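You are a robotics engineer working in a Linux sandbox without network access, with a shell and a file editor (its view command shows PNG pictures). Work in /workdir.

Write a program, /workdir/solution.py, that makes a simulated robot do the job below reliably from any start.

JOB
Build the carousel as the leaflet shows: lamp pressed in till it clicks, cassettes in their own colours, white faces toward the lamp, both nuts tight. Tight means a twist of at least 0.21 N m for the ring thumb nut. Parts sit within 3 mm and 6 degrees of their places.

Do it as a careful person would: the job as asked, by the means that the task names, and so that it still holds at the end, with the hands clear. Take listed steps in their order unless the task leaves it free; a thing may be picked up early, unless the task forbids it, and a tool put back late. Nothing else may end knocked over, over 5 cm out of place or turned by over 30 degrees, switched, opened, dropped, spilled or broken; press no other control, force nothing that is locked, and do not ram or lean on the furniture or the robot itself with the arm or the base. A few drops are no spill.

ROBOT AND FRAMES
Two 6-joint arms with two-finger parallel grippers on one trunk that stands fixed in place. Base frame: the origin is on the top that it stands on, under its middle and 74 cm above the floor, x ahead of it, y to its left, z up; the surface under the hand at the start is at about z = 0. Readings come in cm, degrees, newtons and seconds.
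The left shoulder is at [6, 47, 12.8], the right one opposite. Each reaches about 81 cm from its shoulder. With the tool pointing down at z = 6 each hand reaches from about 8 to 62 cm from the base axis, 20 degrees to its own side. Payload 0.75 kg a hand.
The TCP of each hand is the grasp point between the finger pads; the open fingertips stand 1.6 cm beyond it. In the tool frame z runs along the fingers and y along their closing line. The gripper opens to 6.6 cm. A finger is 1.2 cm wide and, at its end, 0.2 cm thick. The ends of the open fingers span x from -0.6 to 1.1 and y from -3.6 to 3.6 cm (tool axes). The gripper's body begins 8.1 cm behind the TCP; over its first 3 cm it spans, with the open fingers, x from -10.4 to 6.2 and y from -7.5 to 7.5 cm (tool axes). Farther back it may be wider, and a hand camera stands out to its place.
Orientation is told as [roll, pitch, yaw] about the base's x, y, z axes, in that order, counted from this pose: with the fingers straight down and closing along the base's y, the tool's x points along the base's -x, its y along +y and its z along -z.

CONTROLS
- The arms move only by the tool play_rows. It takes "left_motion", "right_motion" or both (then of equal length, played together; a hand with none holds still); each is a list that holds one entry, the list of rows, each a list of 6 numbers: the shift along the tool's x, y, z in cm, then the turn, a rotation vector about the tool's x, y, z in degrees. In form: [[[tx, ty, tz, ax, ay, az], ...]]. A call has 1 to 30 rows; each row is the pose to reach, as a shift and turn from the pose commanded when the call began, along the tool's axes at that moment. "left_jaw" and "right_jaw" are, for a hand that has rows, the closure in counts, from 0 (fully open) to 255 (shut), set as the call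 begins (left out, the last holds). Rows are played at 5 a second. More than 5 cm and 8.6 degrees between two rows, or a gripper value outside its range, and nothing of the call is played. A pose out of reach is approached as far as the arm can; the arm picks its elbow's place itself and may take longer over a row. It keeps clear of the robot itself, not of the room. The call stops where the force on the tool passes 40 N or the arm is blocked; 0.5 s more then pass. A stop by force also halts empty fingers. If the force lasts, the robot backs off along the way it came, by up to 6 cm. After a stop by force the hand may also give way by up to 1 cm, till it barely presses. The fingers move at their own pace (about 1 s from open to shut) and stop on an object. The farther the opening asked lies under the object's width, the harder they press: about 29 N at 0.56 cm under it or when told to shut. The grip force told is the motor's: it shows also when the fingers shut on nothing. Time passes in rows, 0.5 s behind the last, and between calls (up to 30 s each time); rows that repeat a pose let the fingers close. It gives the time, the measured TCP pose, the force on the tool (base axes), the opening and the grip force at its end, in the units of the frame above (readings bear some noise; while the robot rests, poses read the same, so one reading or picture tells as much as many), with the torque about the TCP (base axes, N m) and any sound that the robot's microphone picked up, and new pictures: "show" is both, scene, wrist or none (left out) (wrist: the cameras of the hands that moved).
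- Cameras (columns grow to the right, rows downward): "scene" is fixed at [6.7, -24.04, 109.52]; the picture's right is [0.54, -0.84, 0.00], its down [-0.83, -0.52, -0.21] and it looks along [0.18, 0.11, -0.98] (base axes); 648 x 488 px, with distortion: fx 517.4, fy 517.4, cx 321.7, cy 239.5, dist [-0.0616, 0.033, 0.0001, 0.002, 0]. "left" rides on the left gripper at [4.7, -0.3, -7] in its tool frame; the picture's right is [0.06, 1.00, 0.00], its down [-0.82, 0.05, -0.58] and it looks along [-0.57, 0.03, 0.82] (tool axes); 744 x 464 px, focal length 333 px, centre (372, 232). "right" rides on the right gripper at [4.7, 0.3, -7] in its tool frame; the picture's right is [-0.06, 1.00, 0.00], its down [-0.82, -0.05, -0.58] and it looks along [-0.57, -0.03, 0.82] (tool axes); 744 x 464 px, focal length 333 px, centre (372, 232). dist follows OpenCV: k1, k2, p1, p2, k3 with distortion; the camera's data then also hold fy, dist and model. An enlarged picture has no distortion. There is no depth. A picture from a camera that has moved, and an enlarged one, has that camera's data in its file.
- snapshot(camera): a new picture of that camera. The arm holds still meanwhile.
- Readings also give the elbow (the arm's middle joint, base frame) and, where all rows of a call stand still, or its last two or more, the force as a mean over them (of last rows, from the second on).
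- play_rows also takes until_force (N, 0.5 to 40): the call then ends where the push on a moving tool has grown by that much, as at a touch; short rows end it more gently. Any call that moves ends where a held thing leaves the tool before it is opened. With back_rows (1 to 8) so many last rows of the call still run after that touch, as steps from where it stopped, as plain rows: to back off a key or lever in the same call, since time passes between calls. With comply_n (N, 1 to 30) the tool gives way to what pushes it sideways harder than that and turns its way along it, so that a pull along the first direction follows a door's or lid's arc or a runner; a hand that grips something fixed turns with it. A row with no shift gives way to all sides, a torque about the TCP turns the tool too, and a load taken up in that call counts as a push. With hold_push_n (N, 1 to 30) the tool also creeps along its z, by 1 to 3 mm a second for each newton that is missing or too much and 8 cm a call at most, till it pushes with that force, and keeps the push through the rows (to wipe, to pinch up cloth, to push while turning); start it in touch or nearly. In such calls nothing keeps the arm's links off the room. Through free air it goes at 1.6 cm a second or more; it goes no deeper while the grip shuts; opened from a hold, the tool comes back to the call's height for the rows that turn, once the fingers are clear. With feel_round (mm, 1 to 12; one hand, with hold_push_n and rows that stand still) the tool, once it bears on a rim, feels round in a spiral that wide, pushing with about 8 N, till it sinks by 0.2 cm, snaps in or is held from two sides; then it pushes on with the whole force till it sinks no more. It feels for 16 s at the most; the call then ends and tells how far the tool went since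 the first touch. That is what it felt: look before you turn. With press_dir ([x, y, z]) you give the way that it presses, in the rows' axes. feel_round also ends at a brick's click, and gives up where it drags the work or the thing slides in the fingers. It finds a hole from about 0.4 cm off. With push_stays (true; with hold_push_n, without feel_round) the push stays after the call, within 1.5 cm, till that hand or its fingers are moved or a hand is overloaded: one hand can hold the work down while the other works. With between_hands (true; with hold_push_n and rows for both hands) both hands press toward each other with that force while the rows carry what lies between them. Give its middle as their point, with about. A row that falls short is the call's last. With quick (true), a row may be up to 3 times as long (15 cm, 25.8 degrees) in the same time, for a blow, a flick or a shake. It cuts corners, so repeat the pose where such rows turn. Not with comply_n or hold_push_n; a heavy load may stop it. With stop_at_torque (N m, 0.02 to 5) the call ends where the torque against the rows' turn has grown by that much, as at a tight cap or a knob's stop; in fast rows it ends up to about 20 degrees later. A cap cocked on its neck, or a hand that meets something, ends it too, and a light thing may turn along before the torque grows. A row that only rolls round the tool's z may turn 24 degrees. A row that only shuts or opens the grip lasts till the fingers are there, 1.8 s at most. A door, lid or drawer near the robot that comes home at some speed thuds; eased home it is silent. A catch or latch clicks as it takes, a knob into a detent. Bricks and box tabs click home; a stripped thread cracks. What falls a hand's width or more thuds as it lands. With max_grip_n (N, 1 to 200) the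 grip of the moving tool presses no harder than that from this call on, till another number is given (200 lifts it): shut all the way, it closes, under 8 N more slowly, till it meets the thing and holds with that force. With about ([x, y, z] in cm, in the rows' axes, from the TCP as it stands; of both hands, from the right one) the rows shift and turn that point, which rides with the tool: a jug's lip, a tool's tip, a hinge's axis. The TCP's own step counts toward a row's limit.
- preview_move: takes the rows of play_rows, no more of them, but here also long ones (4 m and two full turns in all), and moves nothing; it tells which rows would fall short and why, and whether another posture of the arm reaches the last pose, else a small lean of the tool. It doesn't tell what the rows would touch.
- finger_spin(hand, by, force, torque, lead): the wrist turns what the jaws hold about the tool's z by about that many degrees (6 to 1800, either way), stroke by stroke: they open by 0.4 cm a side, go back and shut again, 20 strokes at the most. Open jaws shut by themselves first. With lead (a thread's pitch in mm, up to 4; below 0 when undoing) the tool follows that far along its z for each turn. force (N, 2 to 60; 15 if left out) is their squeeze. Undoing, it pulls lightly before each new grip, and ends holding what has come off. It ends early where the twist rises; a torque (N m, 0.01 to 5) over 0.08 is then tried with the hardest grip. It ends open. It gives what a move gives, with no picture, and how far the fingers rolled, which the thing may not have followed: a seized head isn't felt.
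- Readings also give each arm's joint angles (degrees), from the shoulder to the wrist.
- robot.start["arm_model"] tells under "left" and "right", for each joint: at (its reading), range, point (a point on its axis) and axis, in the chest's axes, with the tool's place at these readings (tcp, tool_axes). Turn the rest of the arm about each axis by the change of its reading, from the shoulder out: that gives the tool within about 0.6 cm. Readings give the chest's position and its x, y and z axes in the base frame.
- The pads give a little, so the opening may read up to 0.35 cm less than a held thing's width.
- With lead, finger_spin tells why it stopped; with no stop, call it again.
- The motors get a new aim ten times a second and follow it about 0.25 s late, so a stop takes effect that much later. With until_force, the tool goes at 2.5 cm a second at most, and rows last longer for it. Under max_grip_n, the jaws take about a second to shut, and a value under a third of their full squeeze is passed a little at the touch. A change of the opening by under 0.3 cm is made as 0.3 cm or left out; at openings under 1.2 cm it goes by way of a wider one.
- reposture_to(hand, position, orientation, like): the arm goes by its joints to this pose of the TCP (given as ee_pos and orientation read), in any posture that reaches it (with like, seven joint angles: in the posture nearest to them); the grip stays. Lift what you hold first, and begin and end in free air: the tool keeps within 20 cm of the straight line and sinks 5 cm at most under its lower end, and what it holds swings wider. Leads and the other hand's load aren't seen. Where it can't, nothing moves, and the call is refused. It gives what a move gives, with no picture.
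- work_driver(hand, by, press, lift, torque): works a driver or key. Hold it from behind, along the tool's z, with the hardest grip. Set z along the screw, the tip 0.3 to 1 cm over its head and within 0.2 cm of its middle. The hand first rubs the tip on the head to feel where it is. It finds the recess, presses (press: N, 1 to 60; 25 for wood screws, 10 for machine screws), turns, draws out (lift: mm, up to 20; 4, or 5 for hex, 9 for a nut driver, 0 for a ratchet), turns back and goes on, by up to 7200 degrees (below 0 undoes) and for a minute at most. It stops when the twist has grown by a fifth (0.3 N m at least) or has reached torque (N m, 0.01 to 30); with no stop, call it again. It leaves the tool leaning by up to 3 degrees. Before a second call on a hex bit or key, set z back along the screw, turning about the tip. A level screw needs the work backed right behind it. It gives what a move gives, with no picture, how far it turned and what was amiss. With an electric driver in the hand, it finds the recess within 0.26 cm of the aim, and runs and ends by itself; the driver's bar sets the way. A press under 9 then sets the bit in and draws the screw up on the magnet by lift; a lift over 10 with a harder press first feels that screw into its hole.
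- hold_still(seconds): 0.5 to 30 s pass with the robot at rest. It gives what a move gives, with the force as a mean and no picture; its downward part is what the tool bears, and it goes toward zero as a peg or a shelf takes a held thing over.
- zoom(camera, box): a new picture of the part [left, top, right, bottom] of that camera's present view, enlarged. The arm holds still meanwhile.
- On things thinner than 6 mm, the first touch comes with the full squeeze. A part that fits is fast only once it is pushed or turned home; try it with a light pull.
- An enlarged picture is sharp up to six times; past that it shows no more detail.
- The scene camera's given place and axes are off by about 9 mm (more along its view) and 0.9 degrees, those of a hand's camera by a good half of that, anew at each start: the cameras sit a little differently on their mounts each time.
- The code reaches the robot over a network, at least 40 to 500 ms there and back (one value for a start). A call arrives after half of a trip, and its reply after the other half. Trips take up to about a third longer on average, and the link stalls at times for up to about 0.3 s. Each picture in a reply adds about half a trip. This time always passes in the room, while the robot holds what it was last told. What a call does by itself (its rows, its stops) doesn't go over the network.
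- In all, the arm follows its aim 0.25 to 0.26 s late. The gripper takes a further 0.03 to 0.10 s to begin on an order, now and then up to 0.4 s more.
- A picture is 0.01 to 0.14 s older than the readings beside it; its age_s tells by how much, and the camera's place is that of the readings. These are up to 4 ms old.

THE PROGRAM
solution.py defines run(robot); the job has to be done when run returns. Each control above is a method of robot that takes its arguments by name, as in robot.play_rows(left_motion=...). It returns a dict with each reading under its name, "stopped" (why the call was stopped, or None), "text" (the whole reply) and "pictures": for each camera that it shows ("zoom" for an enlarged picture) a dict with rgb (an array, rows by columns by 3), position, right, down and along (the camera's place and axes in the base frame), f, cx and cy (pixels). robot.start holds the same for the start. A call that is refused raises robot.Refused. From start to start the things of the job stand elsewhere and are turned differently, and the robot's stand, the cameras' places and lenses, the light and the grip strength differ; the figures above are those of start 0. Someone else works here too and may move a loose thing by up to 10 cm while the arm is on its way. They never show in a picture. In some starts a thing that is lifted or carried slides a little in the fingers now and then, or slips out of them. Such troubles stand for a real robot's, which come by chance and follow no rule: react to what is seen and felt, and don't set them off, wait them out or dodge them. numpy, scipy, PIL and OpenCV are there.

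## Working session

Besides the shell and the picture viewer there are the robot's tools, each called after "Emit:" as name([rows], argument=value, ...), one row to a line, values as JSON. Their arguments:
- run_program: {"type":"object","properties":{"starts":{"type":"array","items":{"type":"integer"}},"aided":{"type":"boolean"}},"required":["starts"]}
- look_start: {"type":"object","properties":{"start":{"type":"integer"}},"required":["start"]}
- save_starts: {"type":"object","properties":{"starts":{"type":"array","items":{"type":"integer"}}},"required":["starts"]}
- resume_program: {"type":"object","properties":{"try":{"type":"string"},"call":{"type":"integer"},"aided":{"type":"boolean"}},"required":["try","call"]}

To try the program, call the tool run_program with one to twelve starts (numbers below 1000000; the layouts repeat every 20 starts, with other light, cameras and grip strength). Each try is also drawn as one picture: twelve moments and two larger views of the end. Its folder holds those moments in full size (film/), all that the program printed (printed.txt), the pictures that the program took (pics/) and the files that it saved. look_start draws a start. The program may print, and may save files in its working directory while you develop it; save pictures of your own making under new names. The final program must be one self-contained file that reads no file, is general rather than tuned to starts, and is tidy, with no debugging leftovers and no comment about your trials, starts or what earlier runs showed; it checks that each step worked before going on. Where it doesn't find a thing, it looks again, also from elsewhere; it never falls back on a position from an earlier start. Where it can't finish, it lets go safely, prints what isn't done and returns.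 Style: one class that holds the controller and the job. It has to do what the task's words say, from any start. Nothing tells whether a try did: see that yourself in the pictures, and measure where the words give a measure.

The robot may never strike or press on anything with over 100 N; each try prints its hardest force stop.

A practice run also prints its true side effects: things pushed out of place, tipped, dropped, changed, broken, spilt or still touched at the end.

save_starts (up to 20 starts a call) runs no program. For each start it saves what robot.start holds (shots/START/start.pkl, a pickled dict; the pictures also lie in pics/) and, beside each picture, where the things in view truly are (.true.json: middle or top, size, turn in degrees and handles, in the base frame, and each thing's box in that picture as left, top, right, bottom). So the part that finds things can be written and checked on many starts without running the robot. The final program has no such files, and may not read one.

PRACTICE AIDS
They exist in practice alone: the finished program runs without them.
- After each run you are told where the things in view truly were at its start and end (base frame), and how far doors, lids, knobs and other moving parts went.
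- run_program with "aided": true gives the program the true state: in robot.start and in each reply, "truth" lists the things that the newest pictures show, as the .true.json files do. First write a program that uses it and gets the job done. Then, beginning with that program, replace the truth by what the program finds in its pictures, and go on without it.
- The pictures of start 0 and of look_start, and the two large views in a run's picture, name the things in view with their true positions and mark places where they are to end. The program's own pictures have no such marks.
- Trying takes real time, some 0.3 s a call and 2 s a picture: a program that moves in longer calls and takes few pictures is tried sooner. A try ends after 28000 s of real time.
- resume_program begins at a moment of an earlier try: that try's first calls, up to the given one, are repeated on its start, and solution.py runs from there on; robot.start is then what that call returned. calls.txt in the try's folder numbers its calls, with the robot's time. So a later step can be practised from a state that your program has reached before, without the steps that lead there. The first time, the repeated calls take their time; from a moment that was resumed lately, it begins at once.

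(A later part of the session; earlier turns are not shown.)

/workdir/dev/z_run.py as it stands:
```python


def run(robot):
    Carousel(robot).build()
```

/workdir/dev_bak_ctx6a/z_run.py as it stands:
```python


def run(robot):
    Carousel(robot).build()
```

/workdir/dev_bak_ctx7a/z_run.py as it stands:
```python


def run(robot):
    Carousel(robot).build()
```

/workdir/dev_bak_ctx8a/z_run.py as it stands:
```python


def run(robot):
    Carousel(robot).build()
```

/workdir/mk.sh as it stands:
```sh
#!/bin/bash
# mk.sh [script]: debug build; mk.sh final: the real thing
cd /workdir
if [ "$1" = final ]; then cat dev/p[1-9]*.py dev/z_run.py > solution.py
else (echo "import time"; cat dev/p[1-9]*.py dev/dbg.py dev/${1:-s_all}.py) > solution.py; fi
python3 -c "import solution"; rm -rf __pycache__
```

Emit:
run_program(starts=[59,60,61,62,63,64,65])

```text
start 59: the program ran to its end; ended at 1218 s after 755 calls; force stops 0; side effects: none; picture: runs/050_start59/film.png
truly, at the start (base frame, cm): carousel base middle [29.3, -21.0, 7.2], turned 101.0 degrees; red strip cassette middle [38.1, -2.2, 5.5], turned -168.0 degrees; orange strip cassette middle [50.2, -63.0, 1.5], turned 36.0 degrees; yellow strip cassette middle [29.8, 15.8, 5.5], turned -11.0 degrees; green strip cassette middle [44.8, -39.0, 5.5], turned -90.0 degrees; teal strip cassette middle [48.0, -46.5, 5.5], turned -103.0 degrees; blue strip cassette middle [36.2, 2.3, 5.5], turned 121.0 degrees; purple strip cassette middle [44.8, -45.0, 5.5], turned -90.0 degrees; brown strip cassette middle [23.4, 16.0, 5.5], turned 175.0 degrees; filter sleeve middle [40.1, 14.1, 6.1], turned 57.0 degrees; carousel top ring middle [28.7, -51.1, 2.2], turned -14.0 degrees; arc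 lamp middle [43.5, 0.0, 5.7], turned -90.0 degrees; ring thumb nut middle [23.2, 10.0, 1.4], turned -169.0 degrees; ring thumb nut middle [26.8, 4.3, 1.4], turned -33.0 degrees; lamp tray middle [35.0, 6.0, 1.1], turned -90.0 degrees; light carousel leaflet middle [61.2, -18.8, 13.3], turned -91.0 degrees
truly, at the end (base frame, cm): carousel base middle [29.3, -20.9, 7.2], turned 101.0 degrees; red strip cassette middle [34.9, -26.1, 7.0], turned -133.0 degrees; orange strip cassette middle [36.9, -21.8, 7.0], turned -97.0 degrees; yellow strip cassette middle [36.0, -17.2, 7.0], turned -61.0 degrees; green strip cassette middle [32.6, -14.0, 7.0], turned -25.0 degrees; teal strip cassette middle [23.8, -15.8, 7.0], turned 47.0 degrees; blue strip cassette middle [21.8, -20.0, 7.0], turned 83.0 degrees; purple strip cassette middle [22.7, -24.6, 7.0], turned 119.0 degrees; brown strip cassette middle [26.2, -27.8, 7.0], turned 155.0 degrees; filter sleeve middle [29.3, -21.0, 7.6], turned -7.0 degrees; carousel top ring middle [29.3, -20.9, 13.4], turned -79.0 degrees; arc lamp middle [29.3, -20.9, 7.2], turned -93.0 degrees; ring thumb nut middle [30.8, -28.4, 13.8], turned 45.0 degrees; ring thumb nut middle [27.9, -13.5, 13.8], turned -64.0 degrees; ring tray middle [35.0, -48.0, 1.1], turned -90.0 degrees; teal test t-shirt middle [50.0, 35.6, 2.8], its own corners (two of the hem, then the upper outer ends) [[56.3, 33.8, 0.2], [53.4, 42.5, 0.2], [50.4, 45.2, 0.1], [54.4, 27.4, 0.1]], the middle of its top edge [40.0, 37.7, 0.2], 20% lying open
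The carousel is built.

start 60: the program ran to its end; ended at 1139 s after 757 calls; force stops 0; side effects: none; picture: runs/050_start60/film.png
truly, at the start (base frame, cm): carousel base middle [28.3, -21.0, 7.2], turned 76.0 degrees; red strip cassette middle [30.0, 11.0, 5.5], turned 65.0 degrees; orange strip cassette middle [44.8, -51.0, 5.5], turned -90.0 degrees; yellow strip cassette middle [37.0, 10.0, 5.5], turned -54.0 degrees; green strip cassette middle [44.8, -39.0, 5.5], turned -90.0 degrees; teal strip cassette middle [48.3, -42.0, 5.5], turned 88.0 degrees; blue strip cassette middle [24.8, 16.3, 5.5], turned 7.0 degrees; purple strip cassette middle [44.8, -45.0, 5.5], turned -90.0 degrees; brown strip cassette middle [30.3, 15.8, 5.5], turned 98.0 degrees; filter sleeve middle [37.6, 0.5, 6.1], turned 157.0 degrees; carousel top ring middle [30.5, -54.4, 2.4], turned 143.0 degrees; arc lamp middle [43.5, 0.0, 5.7], turned -90.0 degrees; ring thumb nut middle [45.3, 13.8, 1.4], turned 65.0 degrees; ring thumb nut middle [22.2, 9.2, 1.4], turned 16.0 degrees; lamp tray middle [35.0, 6.0, 1.1], turned -90.0 degrees; light carousel leaflet middle [62.0, -21.0, 13.3], turned -90.0 degrees
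truly, at the end (base frame, cm): carousel base middle [28.3, -21.0, 7.2], turned 76.0 degrees; red strip cassette middle [31.2, -28.0, 7.0], turned -158.0 degrees; orange strip cassette middle [34.7, -24.9, 7.0], turned -122.0 degrees; yellow strip cassette middle [35.8, -20.4, 7.0], turned -86.0 degrees; green strip cassette middle [34.1, -16.1, 7.0], turned -50.0 degrees; teal strip cassette middle [25.5, -14.0, 7.0], turned 22.0 degrees; blue strip cassette middle [21.8, -16.9, 7.0], turned 58.0 degrees; purple strip cassette middle [20.7, -21.5, 7.0], turned 94.0 degrees; brown strip cassette middle [22.4, -25.9, 7.0], turned 130.0 degrees; filter sleeve middle [28.2, -21.0, 7.6], turned 102.0 degrees; carousel top ring middle [28.3, -20.9, 13.4], turned 76.0 degrees; arc lamp middle [28.3, -21.0, 7.2], turned -75.0 degrees; ring thumb nut middle [26.5, -28.4, 13.8], turned 24.0 degrees; ring thumb nut middle [30.1, -13.6, 13.8], turned -76.0 degrees; ring tray middle [35.0, -48.0, 1.1], turned -90.0 degrees; teal test t-shirt middle [50.0, 35.6, 2.8], its own corners (two of the hem, then the upper outer ends) [[56.3, 33.8, 0.2], [53.4, 42.5, 0.2], [50.4, 45.2, 0.1], [54.4, 27.4, 0.1]], the middle of its top edge [40.0, 37.7, 0.2], 20% lying open
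The carousel is built.

start 61: the program ran to its end; ended at 1058 s after 690 calls; force stops 0; side effects: none; picture: runs/050_start61/film.png
truly, at the start (base frame, cm): carousel base middle [34.0, -20.7, 7.2], turned -97.0 degrees; red strip cassette middle [25.4, 6.0, 5.5], turned 31.0 degrees; orange strip cassette middle [48.0, -51.2, 5.5], turned -72.0 degrees; yellow strip cassette middle [45.2, 14.6, 5.5], turned 79.0 degrees; green strip cassette middle [47.5, -55.6, 5.6], turned -32.0 degrees; teal strip cassette middle [48.4, -42.3, 5.5], turned -88.0 degrees; blue strip cassette middle [33.8, 19.5, 5.0], turned 176.0 degrees; purple strip cassette middle [44.8, -45.0, 5.5], turned -90.0 degrees; brown strip cassette middle [36.5, -5.5, 5.5], turned -171.0 degrees; filter sleeve middle [37.7, 10.9, 6.1], turned -139.0 degrees; carousel top ring middle [33.2, -53.5, 2.5], turned -173.0 degrees; arc lamp middle [43.3, -0.4, 5.7], turned -91.0 degrees; ring thumb nut middle [25.6, 15.3, 1.4], turned 0.0 degrees; ring thumb nut middle [25.7, -2.8, 1.4], turned -118.0 degrees; lamp tray middle [34.9, 5.7, 1.1], turned -91.0 degrees; teal test t-shirt middle [50.0, 35.6, 2.8], its own corners (two of the hem, then the upper outer ends) [[56.3, 33.8, 0.2], [53.4, 42.5, 0.2], [50.4, 45.2, 0.1], [54.4, 27.4, 0.1]], the middle of its top edge [40.0, 37.7, 0.2], 20% lying open
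truly, at the end (base frame, cm): carousel base middle [34.0, -20.7, 7.2], turned -97.0 degrees; red strip cassette middle [30.3, -14.1, 7.0], turned 29.0 degrees; orange strip cassette middle [27.2, -17.5, 7.0], turned 65.0 degrees; yellow strip cassette middle [26.6, -22.2, 7.0], turned 101.0 degrees; green strip cassette middle [28.9, -26.3, 7.0], turned 137.0 degrees; teal strip cassette middle [37.7, -27.4, 7.0], turned -150.0 degrees; blue strip cassette middle [40.9, -23.9, 7.0], turned -115.0 degrees; purple strip cassette middle [41.5, -19.3, 7.0], turned -79.0 degrees; brown strip cassette middle [39.2, -15.2, 7.0], turned -43.0 degrees; filter sleeve middle [34.1, -20.7, 7.6], turned 155.0 degrees; carousel top ring middle [34.0, -20.8, 13.4], turned -97.0 degrees; arc lamp middle [34.0, -20.7, 7.2], turned -96.0 degrees; ring thumb nut middle [35.0, -13.2, 13.8], turned -70.0 degrees; ring thumb nut middle [33.1, -28.2, 13.8], turned -171.0 degrees; ring tray middle [35.0, -48.0, 1.1], turned -90.0 degrees; teal test t-shirt middle [50.0, 35.6, 2.8], its own corners (two of the hem, then the upper outer ends) [[56.3, 33.8, 0.2], [53.4, 42.5, 0.2], [50.4, 45.2, 0.1], [54.4, 27.4, 0.1]], the middle of its top edge [40.0, 37.7, 0.2], 20% lying open
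The carousel is built.

start 62: the program ran to its end; ended at 1006 s after 645 calls; force stops 0; side effects: none; picture: runs/050_start62/film.png
truly, at the start (base frame, cm): carousel base middle [26.1, -25.5, 7.2], turned -10.0 degrees; red strip cassette middle [22.3, 5.8, 5.5], turned 73.0 degrees; orange strip cassette middle [44.8, -56.0, 5.5], turned -90.0 degrees; yellow strip cassette middle [36.9, 7.2, 5.5], turned -165.0 degrees; green strip cassette middle [44.8, -44.0, 5.5], turned -90.0 degrees; teal strip cassette middle [44.8, -62.0, 5.5], turned -90.0 degrees; blue strip cassette middle [35.6, -7.6, 5.5], turned -105.0 degrees; purple strip cassette middle [47.3, -49.6, 5.5], turned -81.0 degrees; brown strip cassette middle [29.1, 3.1, 5.5], turned 42.0 degrees; filter sleeve middle [22.5, -0.6, 6.1], turned -8.0 degrees; carousel top ring middle [29.8, -55.6, 2.4], turned 12.0 degrees; arc lamp middle [42.8, -4.6, 5.7], turned -90.0 degrees; ring thumb nut middle [27.2, 8.8, 1.4], turned -15.0 degrees; ring thumb nut middle [27.6, -8.1, 1.4], turned 174.0 degrees; lamp tray middle [34.3, 1.3, 1.1], turned -90.0 degrees; teal test t-shirt middle [50.0, 30.6, 2.8], its own corners (two of the hem, then the upper outer ends) [[56.3, 28.8, 0.2], [53.4, 37.5, 0.2], [50.4, 40.2, 0.1], [54.4, 22.4, 0.1]], the middle of its top edge [40.0, 32.7, 0.2], 20% lying open
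truly, at the end (base frame, cm): carousel base middle [26.1, -25.6, 7.2], turned -11.0 degrees; red strip cassette middle [19.3, -28.9, 7.0], turned 115.0 degrees; orange strip cassette middle [22.5, -32.3, 7.0], turned 151.0 degrees; yellow strip cassette middle [27.1, -33.1, 7.0], turned -173.0 degrees; green strip cassette middle [31.3, -31.1, 7.0], turned -137.0 degrees; teal strip cassette middle [33.0, -22.3, 7.0], turned -65.0 degrees; blue strip cassette middle [29.8, -19.0, 7.0], turned -29.0 degrees; purple strip cassette middle [25.1, -18.1, 7.0], turned 7.0 degrees; brown strip cassette middle [20.9, -20.1, 7.0], turned 43.0 degrees; filter sleeve middle [26.1, -25.7, 7.6], turned -20.0 degrees; carousel top ring middle [26.1, -25.6, 13.4], turned 169.0 degrees; arc lamp middle [26.1, -25.6, 7.2], turned -77.0 degrees; ring thumb nut middle [18.6, -24.2, 13.8], turned -70.0 degrees; ring thumb nut middle [33.6, -27.0, 13.8], turned 143.0 degrees; ring tray middle [35.0, -53.0, 1.1], turned -90.0 degrees; teal test t-shirt middle [50.0, 30.6, 2.8], its own corners (two of the hem, then the upper outer ends) [[56.3, 28.8, 0.2], [53.4, 37.5, 0.2], [50.4, 40.2, 0.1], [54.4, 22.4, 0.1]], the middle of its top edge [40.0, 32.7, 0.2], 20% lying open
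The carousel is built.

start 63: the program ran to its end; ended at 1141 s after 729 calls; force stops 0; side effects: none; picture: runs/050_start63/film.png
truly, at the start (base frame, cm): carousel base middle [31.1, -19.2, 7.2], turned -88.0 degrees; red strip cassette middle [37.7, -3.8, 5.5], turned -115.0 degrees; orange strip cassette middle [27.4, -40.4, 5.5], turned -10.0 degrees; yellow strip cassette middle [23.3, 8.9, 5.5], turned 66.0 degrees; green strip cassette middle [47.9, -42.2, 5.5], turned 93.0 degrees; teal strip cassette middle [44.8, -57.0, 5.5], turned -90.0 degrees; blue strip cassette middle [37.1, 8.5, 5.5], turned 87.0 degrees; purple strip cassette middle [47.5, -55.0, 5.5], turned 79.0 degrees; brown strip cassette middle [27.7, 0.5, 5.5], turned -76.0 degrees; filter sleeve middle [42.2, 11.8, 6.1], turned -93.0 degrees; carousel top ring middle [29.9, -53.5, 2.4], turned -14.0 degrees; arc lamp middle [41.6, 0.8, 5.7], turned -93.0 degrees; ring thumb nut middle [23.7, 17.5, 1.4], turned -2.0 degrees; ring thumb nut middle [28.2, 14.7, 1.4], turned 9.0 degrees; lamp tray middle [33.5, 7.3, 1.1], turned -93.0 degrees; light carousel leaflet middle [62.0, -21.0, 13.3], turned -90.0 degrees
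truly, at the end (base frame, cm): carousel base middle [30.9, -19.4, 7.2], turned -89.0 degrees; red strip cassette middle [26.3, -13.4, 7.0], turned 37.0 degrees; orange strip cassette middle [23.7, -17.2, 7.0], turned 73.0 degrees; yellow strip cassette middle [23.8, -21.9, 7.0], turned 109.0 degrees; green strip cassette middle [26.5, -25.6, 7.0], turned 145.0 degrees; teal strip cassette middle [35.5, -25.4, 7.0], turned -143.0 degrees; blue strip cassette middle [38.2, -21.6, 7.0], turned -107.0 degrees; purple strip cassette middle [38.2, -16.9, 7.0], turned -71.0 degrees; brown strip cassette middle [35.3, -13.1, 7.0], turned -35.0 degrees; filter sleeve middle [30.9, -19.3, 7.6], turned -155.0 degrees; carousel top ring middle [30.9, -19.3, 13.4], turned -89.0 degrees; arc lamp middle [30.9, -19.4, 7.2], turned -91.0 degrees; ring thumb nut middle [31.1, -27.0, 13.8], turned -77.0 degrees; ring thumb nut middle [30.8, -11.8, 13.8], turned -63.0 degrees; ring tray middle [35.0, -48.0, 1.1], turned -90.0 degrees; teal test t-shirt middle [50.0, 35.6, 2.8], its own corners (two of the hem, then the upper outer ends) [[56.3, 33.8, 0.2], [53.4, 42.5, 0.2], [50.4, 45.2, 0.1], [54.4, 27.4, 0.1]], the middle of its top edge [40.0, 37.7, 0.2], 20% lying open
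The carousel is built.

start 64: the program ran to its end; ended at 1128 s after 716 calls; force stops 0; side effects: none; picture: runs/050_start64/film.png
truly, at the start (base frame, cm): carousel base middle [36.6, -20.7, 7.2], turned -172.0 degrees; red strip cassette middle [37.5, 10.7, 5.5], turned 117.0 degrees; orange strip cassette middle [44.8, -51.0, 5.5], turned -90.0 degrees; yellow strip cassette middle [24.2, 17.4, 5.5], turned -168.0 degrees; green strip cassette middle [47.9, -44.3, 5.5], turned 95.0 degrees; teal strip cassette middle [44.8, -57.0, 5.5], turned -90.0 degrees; blue strip cassette middle [28.7, 17.2, 5.5], turned 81.0 degrees; purple strip cassette middle [44.8, -45.0, 5.5], turned -90.0 degrees; brown strip cassette middle [25.1, 4.3, 5.5], turned 39.0 degrees; filter sleeve middle [44.2, 11.7, 6.1], turned -90.0 degrees; carousel top ring middle [30.5, -48.0, 2.5], turned -90.0 degrees; arc lamp middle [44.2, 0.7, 5.7], turned -90.0 degrees; ring thumb nut middle [30.7, 8.9, 1.4], turned 171.0 degrees; ring thumb nut middle [26.0, -1.7, 1.4], turned 134.0 degrees; lamp tray middle [35.7, 6.7, 1.1], turned -90.0 degrees; light carousel leaflet middle [62.0, -21.0, 13.3], turned -90.0 degrees
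truly, at the end (base frame, cm): carousel base middle [36.6, -20.7, 7.2], turned -172.0 degrees; red strip cassette middle [42.0, -15.4, 7.0], turned -46.0 degrees; orange strip cassette middle [37.9, -13.3, 7.0], turned -10.0 degrees; yellow strip cassette middle [33.2, -13.9, 7.0], turned 26.0 degrees; green strip cassette middle [29.8, -17.2, 7.0], turned 62.0 degrees; teal strip cassette middle [31.1, -26.0, 7.0], turned 134.0 degrees; blue strip cassette middle [35.3, -28.2, 7.0], turned 170.0 degrees; purple strip cassette middle [39.9, -27.5, 7.0], turned -154.0 degrees; brown strip cassette middle [43.3, -24.3, 7.0], turned -118.0 degrees; filter sleeve middle [36.6, -20.7, 7.6], turned -157.0 degrees; carousel top ring middle [36.6, -20.6, 13.4], turned 8.0 degrees; arc lamp middle [36.6, -20.7, 7.2], turned -98.0 degrees; ring thumb nut middle [44.1, -19.6, 13.8], turned 59.0 degrees; ring thumb nut middle [29.1, -21.8, 13.8], turned 88.0 degrees; ring tray middle [35.0, -48.0, 1.1], turned -90.0 degrees; teal test t-shirt middle [50.0, 35.6, 2.8], its own corners (two of the hem, then the upper outer ends) [[56.3, 33.8, 0.2], [53.4, 42.5, 0.2], [50.4, 45.2, 0.1], [54.4, 27.4, 0.1]], the middle of its top edge [40.0, 37.7, 0.2], 20% lying open
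The carousel is built.

start 65: the program ran to its end; ended at 985 s after 682 calls; force stops 0; side effects: none; picture: runs/050_start65/film.png
truly, at the start (base frame, cm): carousel base middle [27.6, -21.6, 7.2], turned -83.0 degrees; red strip cassette middle [36.4, 1.5, 5.5], turned -35.0 degrees; orange strip cassette middle [44.8, -51.0, 5.5], turned -90.0 degrees; yellow strip cassette middle [38.6, -4.6, 5.5], turned -103.0 degrees; green strip cassette middle [44.8, -39.0, 5.5], turned -90.0 degrees; teal strip cassette middle [44.8, -57.0, 5.5], turned -90.0 degrees; blue strip cassette middle [28.9, 7.6, 5.5], turned -86.0 degrees; purple strip cassette middle [44.8, -45.0, 5.5], turned -90.0 degrees; brown strip cassette middle [24.8, 17.2, 5.5], turned -157.0 degrees; filter sleeve middle [42.3, 11.4, 6.1], turned -88.0 degrees; carousel top ring middle [31.3, -59.4, 2.2], turned -161.0 degrees; arc lamp middle [42.7, 0.4, 5.7], turned -88.0 degrees; ring thumb nut middle [33.7, 13.3, 1.4], turned 49.0 degrees; ring thumb nut middle [23.9, 6.8, 1.4], turned -121.0 degrees; lamp tray middle [34.0, 6.1, 1.1], turned -88.0 degrees; light carousel leaflet middle [62.8, -17.2, 13.3], turned -89.0 degrees
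truly, at the end (base frame, cm): carousel base middle [27.6, -21.6, 7.2], turned -83.0 degrees; red strip cassette middle [22.4, -16.2, 7.0], turned 43.0 degrees; orange strip cassette middle [20.2, -20.2, 7.0], turned 79.0 degrees; yellow strip cassette middle [20.8, -24.9, 7.0], turned 115.0 degrees; green strip cassette middle [24.0, -28.3, 7.0], turned 152.0 degrees; teal strip cassette middle [32.9, -27.2, 7.0], turned -137.0 degrees; blue strip cassette middle [35.1, -23.1, 7.0], turned -100.0 degrees; purple strip cassette middle [34.5, -18.4, 7.0], turned -65.0 degrees; brown strip cassette middle [31.4, -15.0, 7.0], turned -29.0 degrees; filter sleeve middle [27.6, -21.7, 7.6], turned -131.0 degrees; carousel top ring middle [27.7, -21.7, 13.4], turned -83.0 degrees; arc lamp middle [27.6, -21.6, 7.2], turned -82.0 degrees; ring thumb nut middle [26.7, -14.1, 13.8], turned -71.0 degrees; ring thumb nut middle [28.6, -29.2, 13.8], turned 173.0 degrees; ring tray middle [35.0, -48.0, 1.1], turned -90.0 degrees; teal test t-shirt middle [50.0, 35.6, 2.8], its own corners (two of the hem, then the upper outer ends) [[56.3, 33.8, 0.2], [53.4, 42.5, 0.2], [50.4, 45.2, 0.1], [54.4, 27.4, 0.1]], the middle of its top edge [40.0, 37.7, 0.2], 20% lying open
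The carousel is built.
```

```bash
cd /workdir; for d in runs/050*; do echo -n "${d##*_}: "; grep "STEP\|TWIST\|insert .* nut" $d/log.txt | awk '{ if ($3=="STEP") printf "%s ", $4; else if ($3=="TWIST") printf "[T%s] ", $4; else printf "| " }'; echo; done; python3 an.py 50 | cut -c1-150 | head -60
```

```text
start59: [T0.28] 0.24 0.37 | [T0.28] 0.15 0.42 | 
start60: [T0.28] 0.21 0.26 0.29 0.22 0.08 0.14 0.15 0.17 0.31 0.37 | [T0.28] 0.23 0.36 0.38 | 
start61: [T0.28] 0.23 0.31 0.36 0.42 | [T0.28] 0.20 0.37 | 
start62: [T0.28] 0.16 0.26 0.23 0.24 0.17 0.16 0.06 0.09 0.19 0.27 0.26 0.40 | [T0.28] 0.29 0.40 | 
start63: [T0.28] 0.18 0.34 0.38 | [T0.28] 0.19 0.35 0.42 | 
start64: [T0.28] 0.10 0.44 | [T0.28] 0.20 0.35 0.37 | 
start65: [T0.28] 0.21 0.27 0.23 0.28 0.13 0.18 0.18 0.22 0.27 0.31 0.34 0.39 | [T0.28] 0.07 0.38 | 
== 050_start59  755 1217.5 real 717.62 MB 329 0
== 050_start60  757 1138.5 real 732.15 MB 333 1
   649 fit see_load v116 second nut 0.54 [-0.1 -0.0 -0.2 -0.5 1.7 5.6]
== 050_start61  690 1057.8 real 679.10 MB 328 6
   48 locate second nut False [25.17 14.89 0.51] 1.26 0.16
   277 fit see_load v60 yellow 0.87 [-0.0 0.0 -0.5 0.8 0.0 0.5]
   441 < play_rows stopped in row 5 (right hand): the held thing left the tool; the commanded pose is now the measured one
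   443 load False 0.00
   443 bring_over top ring False
   460 search top ring None
== 050_start62  645 1006.1 real 665.34 MB 330 3
   348 lower red False
   348 drop_in red False
   421 fit see_base v87 base 0.44 [0.0 -0.0 0.0 -0.1 -0.1 -0.1]
== 050_start63  729 1140.6 real 698.08 MB 321 4
   49 locate second nut False [28.11 15.13 0.66] 7.66 0.14
   250 fit see_load v54 green 0.89 [0.0 0.0 -0.5 -0.2 -0.5 0.0]
   392 < play_rows stopped in row 5 (left hand): the held thing left the tool; the commanded pose is now the measured one
   413 search filter sleeve None
== 050_start64  716 1127.7 real 681.26 MB 331 1
   251 fit see_load v54 green 0.88 [-0.1 -0.1 -0.6 -0.7 0.4 -0.2]
== 050_start65  682 984.5 real 652.94 MB 335 1
   49 locate second nut False [34.02 13.44 0.29] 54.09 0.10
```

```bash
cd /workdir && awk '$1>=338 && $1<=366' runs/050_start62/log.txt | cut -c1-170; echo ----; awk '$1>=432 && $1<=480' runs/050_start61/log.txt | cut -c1-150 | grep -v "grip "
```

```text
 340  512.5    fit see_load v72 red cassette 0.88 [ 0.02 -0.01 -0.11 -0.9  -0.54 -0.21]
 340  512.5    load True [-0.64 -0.02  9.02] [   0.15 -178.96   -0.19] 1.10
 340  512.5    fit see_base v72 base 0.71 [-0.06 -0.1   0.    0.03 -0.24  0.24]
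 343  516.4    fit see_base v73 base 0.72 [ 0.04  0.05 -0.   -0.14  0.14 -0.09]
 343  516.4    fit bring_over v73 red cassette 0.58 [ 0.   -0.02 -0.06 -0.02  0.02 -0.01]
 346  520.3    settle True [ 0.05  0.06  0.05  0.22 -0.22  0.22]
 346  520.3 bring_over red cassette True F [0.3 0.6 4.2]
 347  521.7    < play_rows stopped in row 4 (right hand): FORCE; 
 348  522.9    < play_rows stopped in row 2 (right hand): FORCE; 
 348  522.9 descend right 2.27 F [-1.1 -1.7  3.2]
 348  522.9 lower red cassette False F [-1.1 -1.7  3.2]
 348  522.9 drop_in red cassette False F [-1.1 -1.7  3.2]
 351  525.7    fit see_load v74 red cassette 0.88 [ 0.09 -0.3  -0.25 -2.39 -0.75 -0.02]
 351  525.7    load True [-0.32  0.03  9.27] [   0.2  -176.48    0.38] 1.10
 351  525.7    fit see_base v74 base 0.70 [-0.06 -0.03 -0.03  0.18 -0.15  0.11]
 354  529.7    fit see_base v75 base 0.73 [ 0.05  0.05  0.02 -0.18  0.22 -0.07]
 354  529.7    fit bring_over v75 red cassette 0.72 [ 0.   -0.02  0.02 -0.02  0.03 -0.02]
 357  533.6    settle True [ 0.01 -0.05  0.14 -0.12  0.08  0.18]
 357  533.6 bring_over red cassette True F [0.3 0.2 3.5]
 358  535.9 descend right 0.00 F [ 0.6 -0.6 10.3]
 358  535.9 lower red cassette True F [ 0.6 -0.6 10.3]
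 359  537.0    grip 2.20 -> 2.20
 361  538.5    fit see_base v76 base 0.62 [ 0.01  0.01 -0.01  0.03 -0.09 -0.09]
 361  538.5    fit in_place v76 red cassette 0.79 [ 0.05 -0.02 -0.05 -0.01  0.03 -0.81]
 361  538.5 in_place red cassette True F [ 0.3  1.2 -6.4]
 364  541.7    facing faces_lamp v77 red cassette 0.73
 364  541.7 drop_in red cassette True F [-5.2 -5.  -5.2]
 364  541.7 insert red cassette None F [-5.2 -5.  -5.2]
 364  541.7 CHECKPOINT
 366  545.0    fit inspect v78 filter sleeve 0.70 [-0.05  0.07  0.29 -0.51  0.45  0.4 ]
 366  545.0 inspect filter sleeve right
 366  545.0 plan filter sleeve right True 0.04 grasp [ 0.  0. 11.] tilt 0.00
----
 432  634.7    fit take v88 top ring 0.76 [ 0.02  0.03 -0.    0.01  0.03  0.07]
 436  639.3    settle True [-0.03 -0.03 -0.13 -0.11 -0.   -0.24]
 437  640.7 descend right 0.00 F [1.3 0.5 4.2]
 440  644.8 take right top ring True F [ 0.4 -0.8 -8.8]
 441  647.1    < play_rows stopped in row 5 (right hand): the held thing left the tool; the commanded pose is now the measured one
 443  651.2    load False 0.00
 443  651.2 bring_over top ring False F [-5.8 -6.6 -4. ]
 460  676.8 locate top ring True [ 33.61 -53.4    1.17] 8.62 0.48 
 460  676.8 search top ring None F [3.1 0.6 0.6]
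 462  681.4    fit inspect v97 top ring 0.80 [-0.12  0.13  0.07 -0.13 -0.35  0.3 ]
 462  681.4 inspect top ring right
 462  681.4 plan top ring right True 0.41 grasp [0.   0.   2.65] tilt 0.00
 465  684.7    fit take v98 top ring 0.76 [0.02 0.02 0.01 0.   0.07 0.05]
 469  689.2    settle True [ 0.02 -0.05  0.14 -0.04  0.04  0.06]
 470  690.5 descend right 0.00 F [1.5 0.1 3.4]
 473  694.6 take right top ring True F [ 0.  -0.5 -9.5]
 476  700.4    fit see_load v99 top ring 0.72 [ 0.   -0.03 -0.02 -0.07  0.19  0.07]
 476  700.4    load True [ 0.02 -0.01  2.63] [-127.31 -127.09    0.75] 5.76
 476  700.4    fit see_base v99 base 0.74 [-0.07  0.   -0.02 -0.05  0.13  0.04]
 479  703.5    fit see_base v100 base 0.74 [ 0.06  0.   -0.04  0.21  0.02  0.04]
 479  703.5    fit bring_over v100 top ring 0.73 [-0.   -0.   -0.    0.01 -0.01 -0.  ]
```

View /workdir/runs/050_start61/film.png

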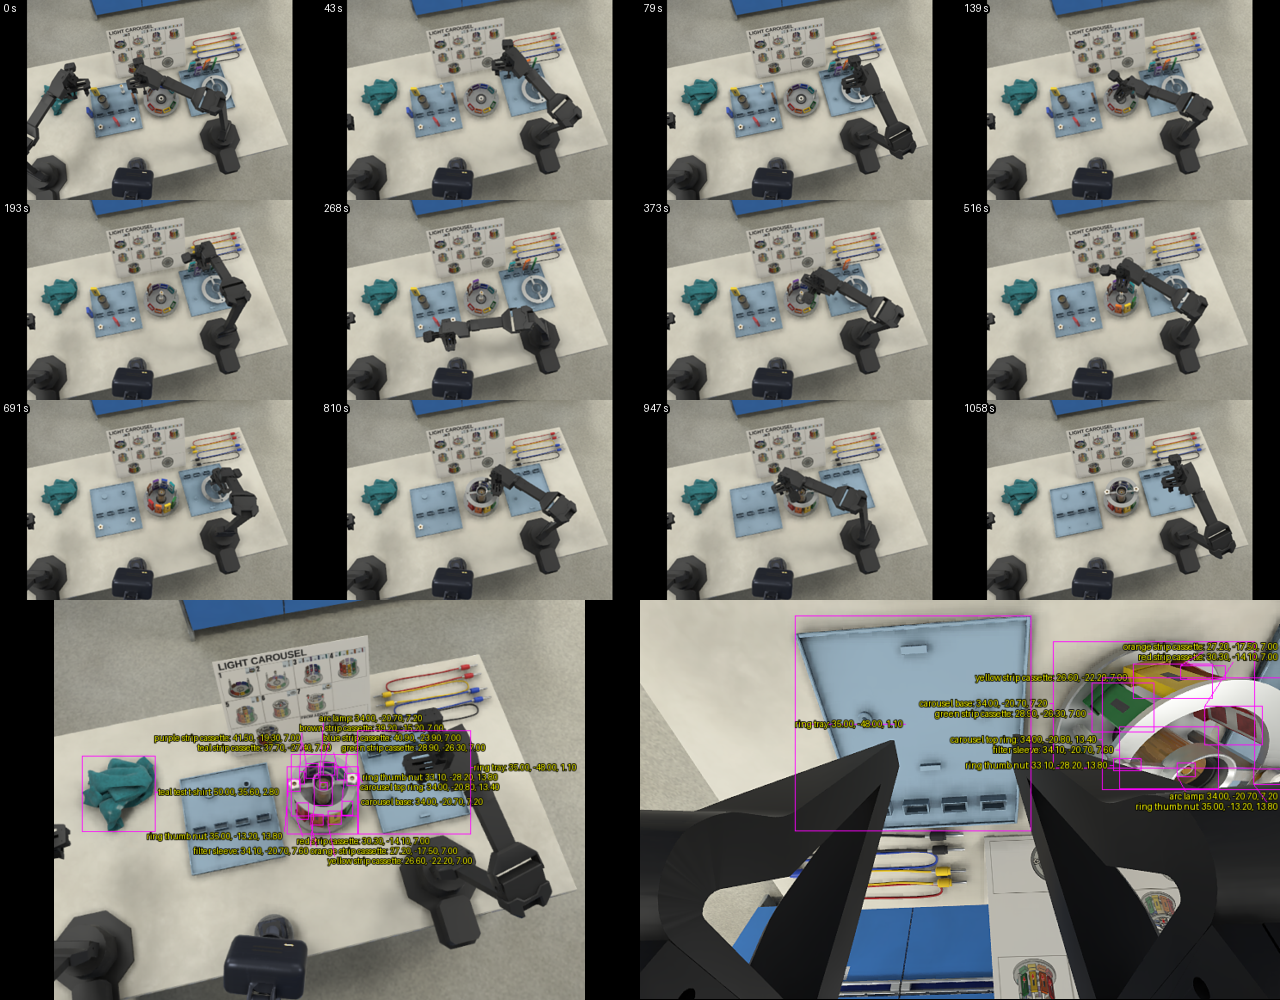

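```bash
cd /workdir && cp -r dev dev_bak_ctx8b && ./mk.sh final && wc solution.py && wc -l dev/p*.py && cat dev/p7_job.py | sed -n 1,425p
```

```text
 1793 10995 87701 solution.py
   90 dev/p1_math.py
  193 dev/p2_shape.py
  278 dev/p3_vision.py
  118 dev/p4_arm.py
  351 dev/p5_things.py
  203 dev/p6_ctrl.py
  556 dev/p7_job.py
 1789 total

    # ------------------------------------------------------------ surveying the bench

    def park(self, *arms):
        for arm in arms:
            self.travel(arm, hand_pose(arm.shoulder * [1, 1, 0] + [17, -4 * arm.side, 30], 0))

    def balance(self, view, T, owner):
        """Take a camera's colour cast from the base's grey plate."""
        pixels = project(view, apply(T, np.r_[round_about(4.2, PLATE_TOP, 24), round_about(5.4, PLATE_TOP, 24)]))
        if shows(view, pixels).sum() > 12:
            grey = np.median(pick(view.rgb, pixels[shows(view, pixels)]), 0) + 1
            owner.tint[:] = np.clip(grey / grey.mean(), 0.85, 1.15)
            view.maps = {}

    def look_round(self, arm, turned=0):
        """Pictures of the bench on an arm's side."""
        views = []
        for azimuth, out, facing in LOOKOUTS[arm.name]:
            position = arm.shoulder * [1, 1, 0] + polar(out, -arm.side * (azimuth + turned / 4), 30)
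            self.travel(arm, hand_pose(position, -arm.side * (azimuth + facing + turned), 4), rest=1)
            views.append(self.look(arm))
        self.park(arm)
        return views

    def look_everywhere(self):
        """Yields new pictures of the bench: from above, then from both hands, from more and more sides."""
        self.park(*self.arms)
        yield [self.look_from_above()]
        for turned in (0, 30, -30):
            yield self.look_round(self.right, turned) + self.look_round(self.left, turned)

    def place_base(self, T):
        self.base.pose = T
        for part in self.parts:
            if part.seat is not None:
                part.pose = T @ part.seat

    def search_base(self):
        """Find roughly where the base stands."""
        for views in self.look_everywhere():
            found = best_of(*(find_base(view, self.base.shape, TABLE[::3]) for view in views))
            if found.share > 0.3:
                return self.place_base(level(found.pose))
        raise Trouble("the base was not found")

    def sight_base(self, arm, facing, pitch, distance):
        """Look at the base from one side; the picture and the base's fit in it."""
        facing += heading(self.base.pose[:3, 3] - arm.shoulder)
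        self.travel(arm, self.viewpoint(arm, apply(self.base.pose, [0, 0, PLATE_TOP]), facing, pitch, distance), rest=2)
        view, spread = self.look(arm), [2, 2, 2, 4, 4, 4]
        found = fit(view, self.base.shape, self.base.pose, spread, 14)
        if found.share < 0.6:
            found = best_of(found, find_base(view, self.base.shape, level(self.base.pose)[:3, 3] + grid(14, 1)))
        for _ in range(2):
            found = best_of(found, fit(view, self.base.shape, found.pose, spread, 14))
        return view, found

    def learn_arms(self):
        """Calibrate both arms on the base; False if the sightings disagree, as when the base was moved meanwhile."""
        self.sightings, self.views = [s for s in self.sightings if s.q is None], []
        for arm in (self.right, self.left):
            seen = 0
            for shot in BASE_SHOTS[arm.name]:
                view, found = self.sight_base(arm, *shot)
                self.views.append(view)
                if found.share > 0.45:
                    seen += 1
                    self.balance(view, found.pose, arm)
                    self.sightings.append(Record(arm=arm, q=view.q, seen=inv(view.pose) @ found.pose))
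                    if self.calibrate() > 12:
                        return False
            if seen < len(BASE_SHOTS[arm.name]) / 2:
                return False
            self.views += self.look_round(arm)
        return True

    def survey(self):
        """Calibrate the arms and cameras, and find the base and the parts."""
        for arm in self.arms:
            self.park(arm)
            self.find_fingers(arm)
        for _ in range(4):
            self.search_base()
            if self.learn_arms():
                break
        else:
            raise Trouble("the arms could not be calibrated")
        for view in self.views:
            self.place_view(view)
        overhead = self.look_from_above()
        found = find_base(overhead, self.base.shape, self.base.pose[:3, 3] + grid(5, 1))
        if found.share > 0.3:
            self.balance(overhead, found.pose, self.scene)
            self.scene.error = shift(*(self.base.pose[:3, 3] - found.pose[:3, 3]))
            overhead.pose = self.scene.error @ overhead.pose
        self.views.append(overhead)
        for part in self.parts:
            self.locate(part, self.views)

    def locate(self, thing, views):
        """Find a thing in these views, on the bench or the carousel, but not where its twin is; False if in doubt."""
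        cells = TABLE.copy()
        on_base = norm(cells - self.base.pose[:3, 3]) < 10.5
        cells[on_base, 2] = PLATE_TOP
        if self.sleeve.seat is not None:
            cells = np.r_[cells, TABLE[on_base] + [0, 0, POST_TOP + 0.3]]
        for nut in self.nuts:
            if thing in self.nuts and nut is not thing and nut.pose is not None:
                cells = cells[norm(cells[:, :2] - nut.pose[:2, 3]) > 2.2]
        others = [(part.shape, part.pose) for part in self.parts if part.pose is not None and part is not thing]
        found = find(thing, views, cells, others)
        thing.pose, thing.tumbled, thing.view, thing.failed = found.pose, found.tumbled, None, []
        return found.support > SURE

    def search(self, thing):
        """Look for a thing afresh, from more sides as long as there is doubt."""
        views = []
        for more in self.look_everywhere():
            views += more
            if len(views) > 1 and self.locate(thing, views):
                break
        self.views = views[:7]
        if thing.pose is None:
            raise Trouble(f"the {thing.name} was not found")

    # ------------------------------------------------------------ choosing grasps

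    def room(self, T, opening, thing):
        """The gripper's room at T from all that is fixed or built, and a list of its room from each loose part."""
        points = apply(T, gripper_points(opening))
        local, body = apply(inv(self.base.pose), points), apply(inv(self.base.pose) @ T, GRIPPER_BODY)
        posts = np.maximum(norm(np.c_[np.abs(local[:, 0]) - PITCH_RADIUS, local[:, 1]]) - 0.75, local[:, 2] - STUD_TOP)
        ground = body[:, 2] - np.where(norm(body[:, :2]) < 11, SLOT_TOP, 1.2)
        rooms = [(distance_to(part, part.pose, points), part) for part in self.parts
                 if part is not thing and part is not self.ring and part.pose is not None]
        fixed = [*fixtures(points), ground.min(), *(room for room, part in rooms if part.seat is not None)]
        if thing not in self.nuts:
            fixed.append(posts.min())
        return min(fixed), [(room, part) for room, part in rooms if part.seat is None]

    def drawback(self, arm, T, opening, thing):
        """How awkward a tool pose is; infinite if the arm can't take it."""
        q = solve(arm, T) if stretch(arm, T) < 1 else None
        if q is None or abs(q[5]) > 160:
            return np.inf
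        fixed, loose = self.room(T, opening, thing)
        if fixed < TOUCH:
            return np.inf
        posture = abs(q[5]) / 200 + max(0, 25 - q[4], q[4] - 105) / 5 + max(0, abs(q[3]) - 60) / 20
        cramped = sum(20 if room < TOUCH else 12 * max(0, 0.5 - room) for room, _ in [(fixed, None), *loose])
        return 2.5 * max(0, stretch(arm, T) + 1.2) + posture + cramped

    def best_goal(self, arm, thing, grip, goals):
        """Of the places on the base that would do for a thing held thus, the least awkward, and how awkward it is."""
        opening = span(thing, inv(grip)) + 0.8
        costs = [self.drawback(arm, self.base.pose @ goal @ inv(grip), opening, thing) for goal in goals]
        return goals[int(np.argmin(costs))], min(costs)

    def plan(self, thing, place, arms):
        """The best arm and grasp for a thing at a place, and whether it can go straight into the carousel."""
        options = []
        for grasp, cost in grasps_for(thing, place):
            T = place @ grasp
            cost += sum(2 * ramp(abs(T[:3, 1] @ tried[:3, 1]), 0.7, 0.95) * ramp(norm(gap(T, tried)[:3]), 2, 1)
                        for tried in thing.failed)
            if T[2, 3] < 4 and thing is not self.ring and thing.view is not None:
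                cost += 30 * clutter(thing.view, thing, grasp)
            options += [(cost + 2.5 * max(0, stretch(arm, T) + 1.2), cost, arm, grasp)
                        for arm in arms if stretch(arm, T) < 1]
        best = Record(cost=np.inf, arm=None, grasp=None, direct=False)
        detour = DETOUR * (1 + 2 * thing.detours)
        goals = thing.goals[::1 + len(thing.goals) // 10]
        for bound, cost, arm, grasp in sorted(options, key=lambda option: option[0]):
            plain = arm is self.right and lean(place) < 12 and lean(grasp) > 180 - thing.slant
            if bound + detour * (not plain) >= best.cost - 0.1:
                continue
            cost += self.drawback(arm, place @ grasp, gape(thing, grasp), thing)
            onward = self.best_goal(arm, thing, inv(grasp), goals)[1] / 4 if plain and cost < best.cost else np.inf
            direct = onward < detour + 2
            cost += onward if direct else detour + 2 * plain
            if cost < best.cost:
                best = Record(cost=cost, arm=arm, grasp=grasp, direct=direct)
        return best

    # ------------------------------------------------------------ carrying

    def rise(self, arm):
        """Go straight up until the hand and its load are above everything on the bench."""
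        for _ in range(3):
            now = tool_pose(arm)
            if headroom(arm, now) > -0.8 or self.move(arm, raised(arm, now), pivot=lowest(arm)):
                return
            self.holds(arm)

    def travel(self, arm, T, **options):
        """Rise and swing over to T, or to above it, with the other hand out of the way."""
        self.rise(arm)
        other = self.arms[arm is self.left]
        there = tool_pose(other)[:2, 3]
        near = norm(there - T[:2, 3]) < 32 and abs(there[1]) < 40
        if near or (other.side * there[1] < 12 and other.side * T[1, 3] > -12):
            self.park(other)
        if not self.swing(arm, raised(arm, T), **options) and not self.holds(arm):
            self.swing(arm, raised(arm, T), **options)

    def inspect(self, thing):
        """Look closely at a thing, at a cassette from the side; gives the arm that did, or None if it isn't there."""
        for aside in (0,) if thing.round_sided else (7, -7, 10):
            plan = self.plan(thing, thing.pose, self.arms)
            if plan.arm is None:
                break
            arm, T = plan.arm, thing.pose @ plan.grasp
            if thing.tumbled:
                T = hand_pose(apply(thing.pose, thing.shape.middle), heading(T[:3, 1]) - 90) @ shift(2.2, 0, -5)
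            toward = np.sign(T[:3, 1] @ (arm.shoulder + [22, 0, 0] - T[:3, 3]))
            self.travel(arm, T @ shift(0.5, aside * toward, -12), opening=OPEN, rest=1)
            view = self.look(arm)
            found = recognise(view, thing, thing.pose, thing.tumbled, 2.1, [thing.pose])
            if found.share < 0.6 and thing.topple and not thing.tumbled:
                leaning = recognise(view, thing, found.pose, True, 0.6, [found.pose])
                found = leaning if leaning.share > 0.5 and beats(leaning, found, 1.3) else found
            if found.share > 0.3:
                thing.pose, thing.tumbled, thing.view = same_way(thing, found.pose), found.tumbled, view
                if thing.round_sided or facing_margin(view, thing, thing.pose) > 0.3:
                    return arm
        return None

    def take(self, arm, thing, grasp):
        """Close in on a thing, grip it and lift it clear; False if it isn't in the hand then."""
        T = thing.pose @ grasp
        up = [0, 0, 1] - T[2, 1] * T[:3, 1]
        self.travel(arm, shift(*4 * up) @ T, opening=max(gape(thing, grasp), 3.2))
        arrived = self.move(arm, shift(*4 * up) @ T, pivot=FINGERTIP, rest=1)
        found = refit(self.look(arm), thing.shape, thing.pose, spread_of(thing, thing.tumbled), 28)
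        if not arrived or found.share < 0.4 or norm(gap(found.pose @ grasp, T)[:3]) > 1.5:
            thing.failed.append(T)
            return False
        thing.pose, T = found.pose, found.pose @ grasp
        top = apply(thing.pose, thing.shape.points)[:, 2].max()
        self.grip(arm, gape(thing, grasp))
        above = shift(*up * min(top + 0.4 - apply(T, FINGERTIP)[2], 4)) @ T
        if self.settle(arm, above, FINGERTIP, 0.15) and self.descend(arm, T, 0.8, 10) < 0.5:
            self.move(arm, T)
            self.grip(arm, 0)
        if abs(arm.width - span(thing, grasp)) > 0.5:
            self.grip(arm, gape(thing, grasp))
            thing.failed.append(T)
            return False
        thing.view, thing.failed, thing.not_at = None, [], []
        arm.load, arm.grip = thing, inv(tool_pose(arm)) @ thing.pose
        arm.grip = shift(y=-apply(arm.grip, grasp[:3, 3])[1]) @ arm.grip
        self.move(arm, shift(z=2.5) @ tool_pose(arm), 0.8, lowest(arm))
        return self.holds(arm)

    def holds(self, arm):
        """Whether the hand still has its load; one that was lost low down is expected there, else it must be sought."""
        if arm.load is not None and abs(arm.width - span(arm.load, inv(arm.grip))) > 0.6:
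            last = tool_pose(arm) @ arm.grip
            arm.load.pose, arm.load = last if last[2, 3] < 4 else None, None
        return arm.load is not None

    def see_load(self, arm, view):
        """Measure how the thing lies in the hand, also if it has slid there."""
        if not self.holds(arm):
            return False
        found = fit_held(view, arm.load, arm.grip)
        if found.share > 0.4:
            arm.grip = inv(view.tool) @ found.pose
        return found.share > 0.4

    def withdraw(self, arm, opening):
        self.grip(arm, min(OPEN, opening), max_grip_n=200)
        self.move(arm, shift(z=3.5) @ tool_pose(arm), 1.2, FINGERTIP, rest=1)

    def let_go(self, arm):
        thing, arm.load = arm.load, None
        thing.pose = tool_pose(arm) @ arm.grip
        self.withdraw(arm, span(thing, inv(arm.grip)) + 1.0)

    def free_spots(self, radius):
        """Bare places of this radius on the bench that both hands reach well, the best first."""
        far = np.max([norm(TABLE[:, :2] - arm.shoulder[:2]) for arm in self.arms], 0)
        near = (far < 54) & (TABLE[:, 0] > MAST_RADIUS + radius + 2.4)
        cells, disc = TABLE[near], np.concatenate([round_about(radius * k / 3, 0, 8 * k) for k in (1, 2, 3)])
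        cost = 20 * vote(self.views, cells, [("edge", disc, 1)])[0] + far[near] / 4
        for other in self.parts + [self.base]:
            if other.pose is not None and all(other is not arm.load for arm in self.arms):
                apart = radius + 2.4 + np.ptp(apply(other.pose, other.shape.points)[:, :2], axis=0).max() / 2
                cost += 3 * np.maximum(0, apart - norm(cells[:, :2] - apply(other.pose, other.shape.middle)[:2]))
        return cells[peaks(cells, cost.max() + 1 - cost, 4, 3)]

    def resting_place(self, arm):
        """Where to put the thing in the hand so that it is easily taken up again."""
        thing, grasp, options = arm.load, inv(arm.grip), []
        at_rest = resting(thing, arm.grip)
        for spot in self.free_spots(max(3.6, norm(apply(at_rest, thing.shape.points)[:, :2]).max())):
            for yaw in range(0, 360, 30):
                place = shift(*spot) @ turn(z=yaw) @ at_rest
                cost = self.drawback(arm, place @ grasp, gape(thing, grasp), thing)
                if cost < np.inf and solve(arm, raised(arm, place @ grasp)) is not None:
                    any_way = thing.round_sided and stands_up(arm.grip)
                    options.append((cost + (0 if any_way else self.plan(thing, place, [self.right]).cost), place))
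            if any(cost < 15 for cost, _ in options):
                break
        if not options:
            raise Trouble(f"there is no room to put the {thing.name} down")
        return min(options, key=lambda option: option[0])[1]

    def set_down(self, arm):
        """Put the thing in the hand on a free spot."""
        thing, place = arm.load, self.resting_place(arm)
        self.travel(arm, place @ inv(arm.grip))
        if self.holds(arm):
            self.move(arm, shift(z=3) @ place @ inv(arm.grip), pivot=lowest(arm), rest=1)
            self.see_load(arm, self.look(arm))
        if self.holds(arm):
            self.settle(arm, shift(z=0.6) @ place @ inv(arm.grip), tries=1)
            self.move(arm, shift(z=-0.6) @ place @ inv(arm.grip), 0.15, until_force=4)
            self.let_go(arm)
        thing.tumbled, thing.detours = lean(place) > 12, thing.detours + 1

    def fetch(self, thing, aside=False):
        """Get a thing into the right hand, by way of a free spot if need be; with `aside`, only to a free spot."""
        for _ in range(14):
            if thing.pose is None:
                self.search(thing)
            arm = self.inspect(thing)
            if arm is None:
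                thing.not_at.append(apply(thing.pose, thing.shape.middle))
                thing.pose = None
                continue
            plan = self.plan(thing, thing.pose, [arm])
            if plan.arm is None:
                continue
            loose = self.room(thing.pose @ plan.grasp, gape(thing, plan.grasp), thing)[1]
            in_the_way = [part for room, part in loose if room < TOUCH]
            if in_the_way and aside:
                break
            if in_the_way:
                self.fetch(in_the_way[0], aside=True)
            elif self.take(arm, thing, plan.grasp):
                if aside or not plan.direct:
                    self.set_down(arm)
                if aside or plan.direct:
                    return
        raise Trouble(f"the {thing.name} could not be picked up")

    # ------------------------------------------------------------ putting parts in

    def built(self, without=None):
        """The models and poses of what has been put together so far."""
        return [(part.shape, part.pose) for part in self.parts if part.seat is not None and part is not without]

    def height(self, T):
        """How high a pose lies above the base's foot."""
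        return (inv(self.base.pose) @ T)[2, 3]

    def see_base(self, view):
        """Measure where the base stands, by its top ring once that is on; False if it isn't about where it was."""
        mark, seat = (self.base, np.eye(4)) if self.ring.seat is None else (self.ring, self.ring.seat)
        load = [] if view.arm.load is None else [(view.arm.load.shape, view.tool @ view.arm.grip)]
        found = refit(view, mark.shape, mark.pose, [1, 1, 1, 1, 1, 3], 14, self.built(mark) + load)
        if found.share > 0.45:
            self.place_base(found.pose @ inv(seat))
        return found.share > 0.45

    def find_base_again(self):
        self.search_base()
        found = self.sight_base(self.right, 0, 0, 32)[1]
        if found.share > 0.3:
            self.place_base(found.pose)

    def over(self, goal, foot):
        """The right tool's pose that holds its load over a place on the base, its foot at this height."""
        return self.base.pose @ shift(z=foot - goal[2, 3]) @ goal @ inv(self.right.grip)

    def bring_over(self, thing, goal):
        """Hold the thing in the right hand exactly over its place; False if it or the base isn't seen as expected."""
        arm, foot = self.right, thing.entry + 0.25
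        T = self.over(goal, CLEAR_HEIGHT)
        self.travel(arm, T @ shift(y=3 * np.sign(T[:3, 1] @ (arm.shoulder - T[:3, 3]))), rest=1)
        view = self.look(arm)
        seen = self.see_load(arm, view)
        askew = lean(arm.grip) < 173 or norm(arm.grip[:2, 3]) > 0.35
        if not seen or (askew and thing in self.nuts):
            if self.holds(arm):
                self.set_down(arm)
            return False
        if not self.see_base(view):
            self.find_base_again()
            return False
        self.move(arm, self.over(goal, max(foot + 0.8, 13)), 2.0, lowest(arm))
        self.move(arm, self.over(goal, foot + 0.8), 2.0, lowest(arm), rest=1)
        view = self.look(arm)
        if not self.holds(arm) or not self.see_base(view):
            return False
        if fit(view, thing.shape, view.tool @ arm.grip, [0.05] * 6, 0).share < 0.4:
            return False
        return self.settle(arm, self.over(goal, foot), lowest(arm), thing.leeway) and self.holds(arm)

    def lower(self, thing, goal):
        """Lower the thing into its place; False if it stops on the rim."""
        self.descend(self.right, self.over(goal, goal[2, 3] - 0.25), 0.3, 12)
        depth = thing.entry - self.height(tool_pose(self.right) @ self.right.grip)
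        return depth > 0.45 * (thing.entry - goal[2, 3]) and self.holds(self.right)

    def in_place(self, thing, goal):
        """Look whether the thing sits in its place."""
        view = self.look(self.right)
        self.see_base(view)
        place, others = self.base.pose @ goal, self.built() + [(self.base.shape, self.base.pose)]
        found = refit(view, thing.shape, place, [0.3, 0.3, 0.5, 0.05, 0.05, 2], 28, others)
        if self.right.load is None and found.share > 0.4:
            thing.pose = found.pose
        return found.share > 0.4 and norm(gap(found.pose, place)[:3]) < 0.45

    def drop_in(self, thing, goal):
        """Put in a part that needs no force."""
        if not self.lower(thing, goal):
            return False
        self.let_go(self.right)
        return self.in_place(thing, goal) and (thing not in self.cassettes or self.faces_lamp(thing))

    def faces_lamp(self, cassette):
```

```bash
cd /workdir && ./mk.sh
```

```text
(no output)
```

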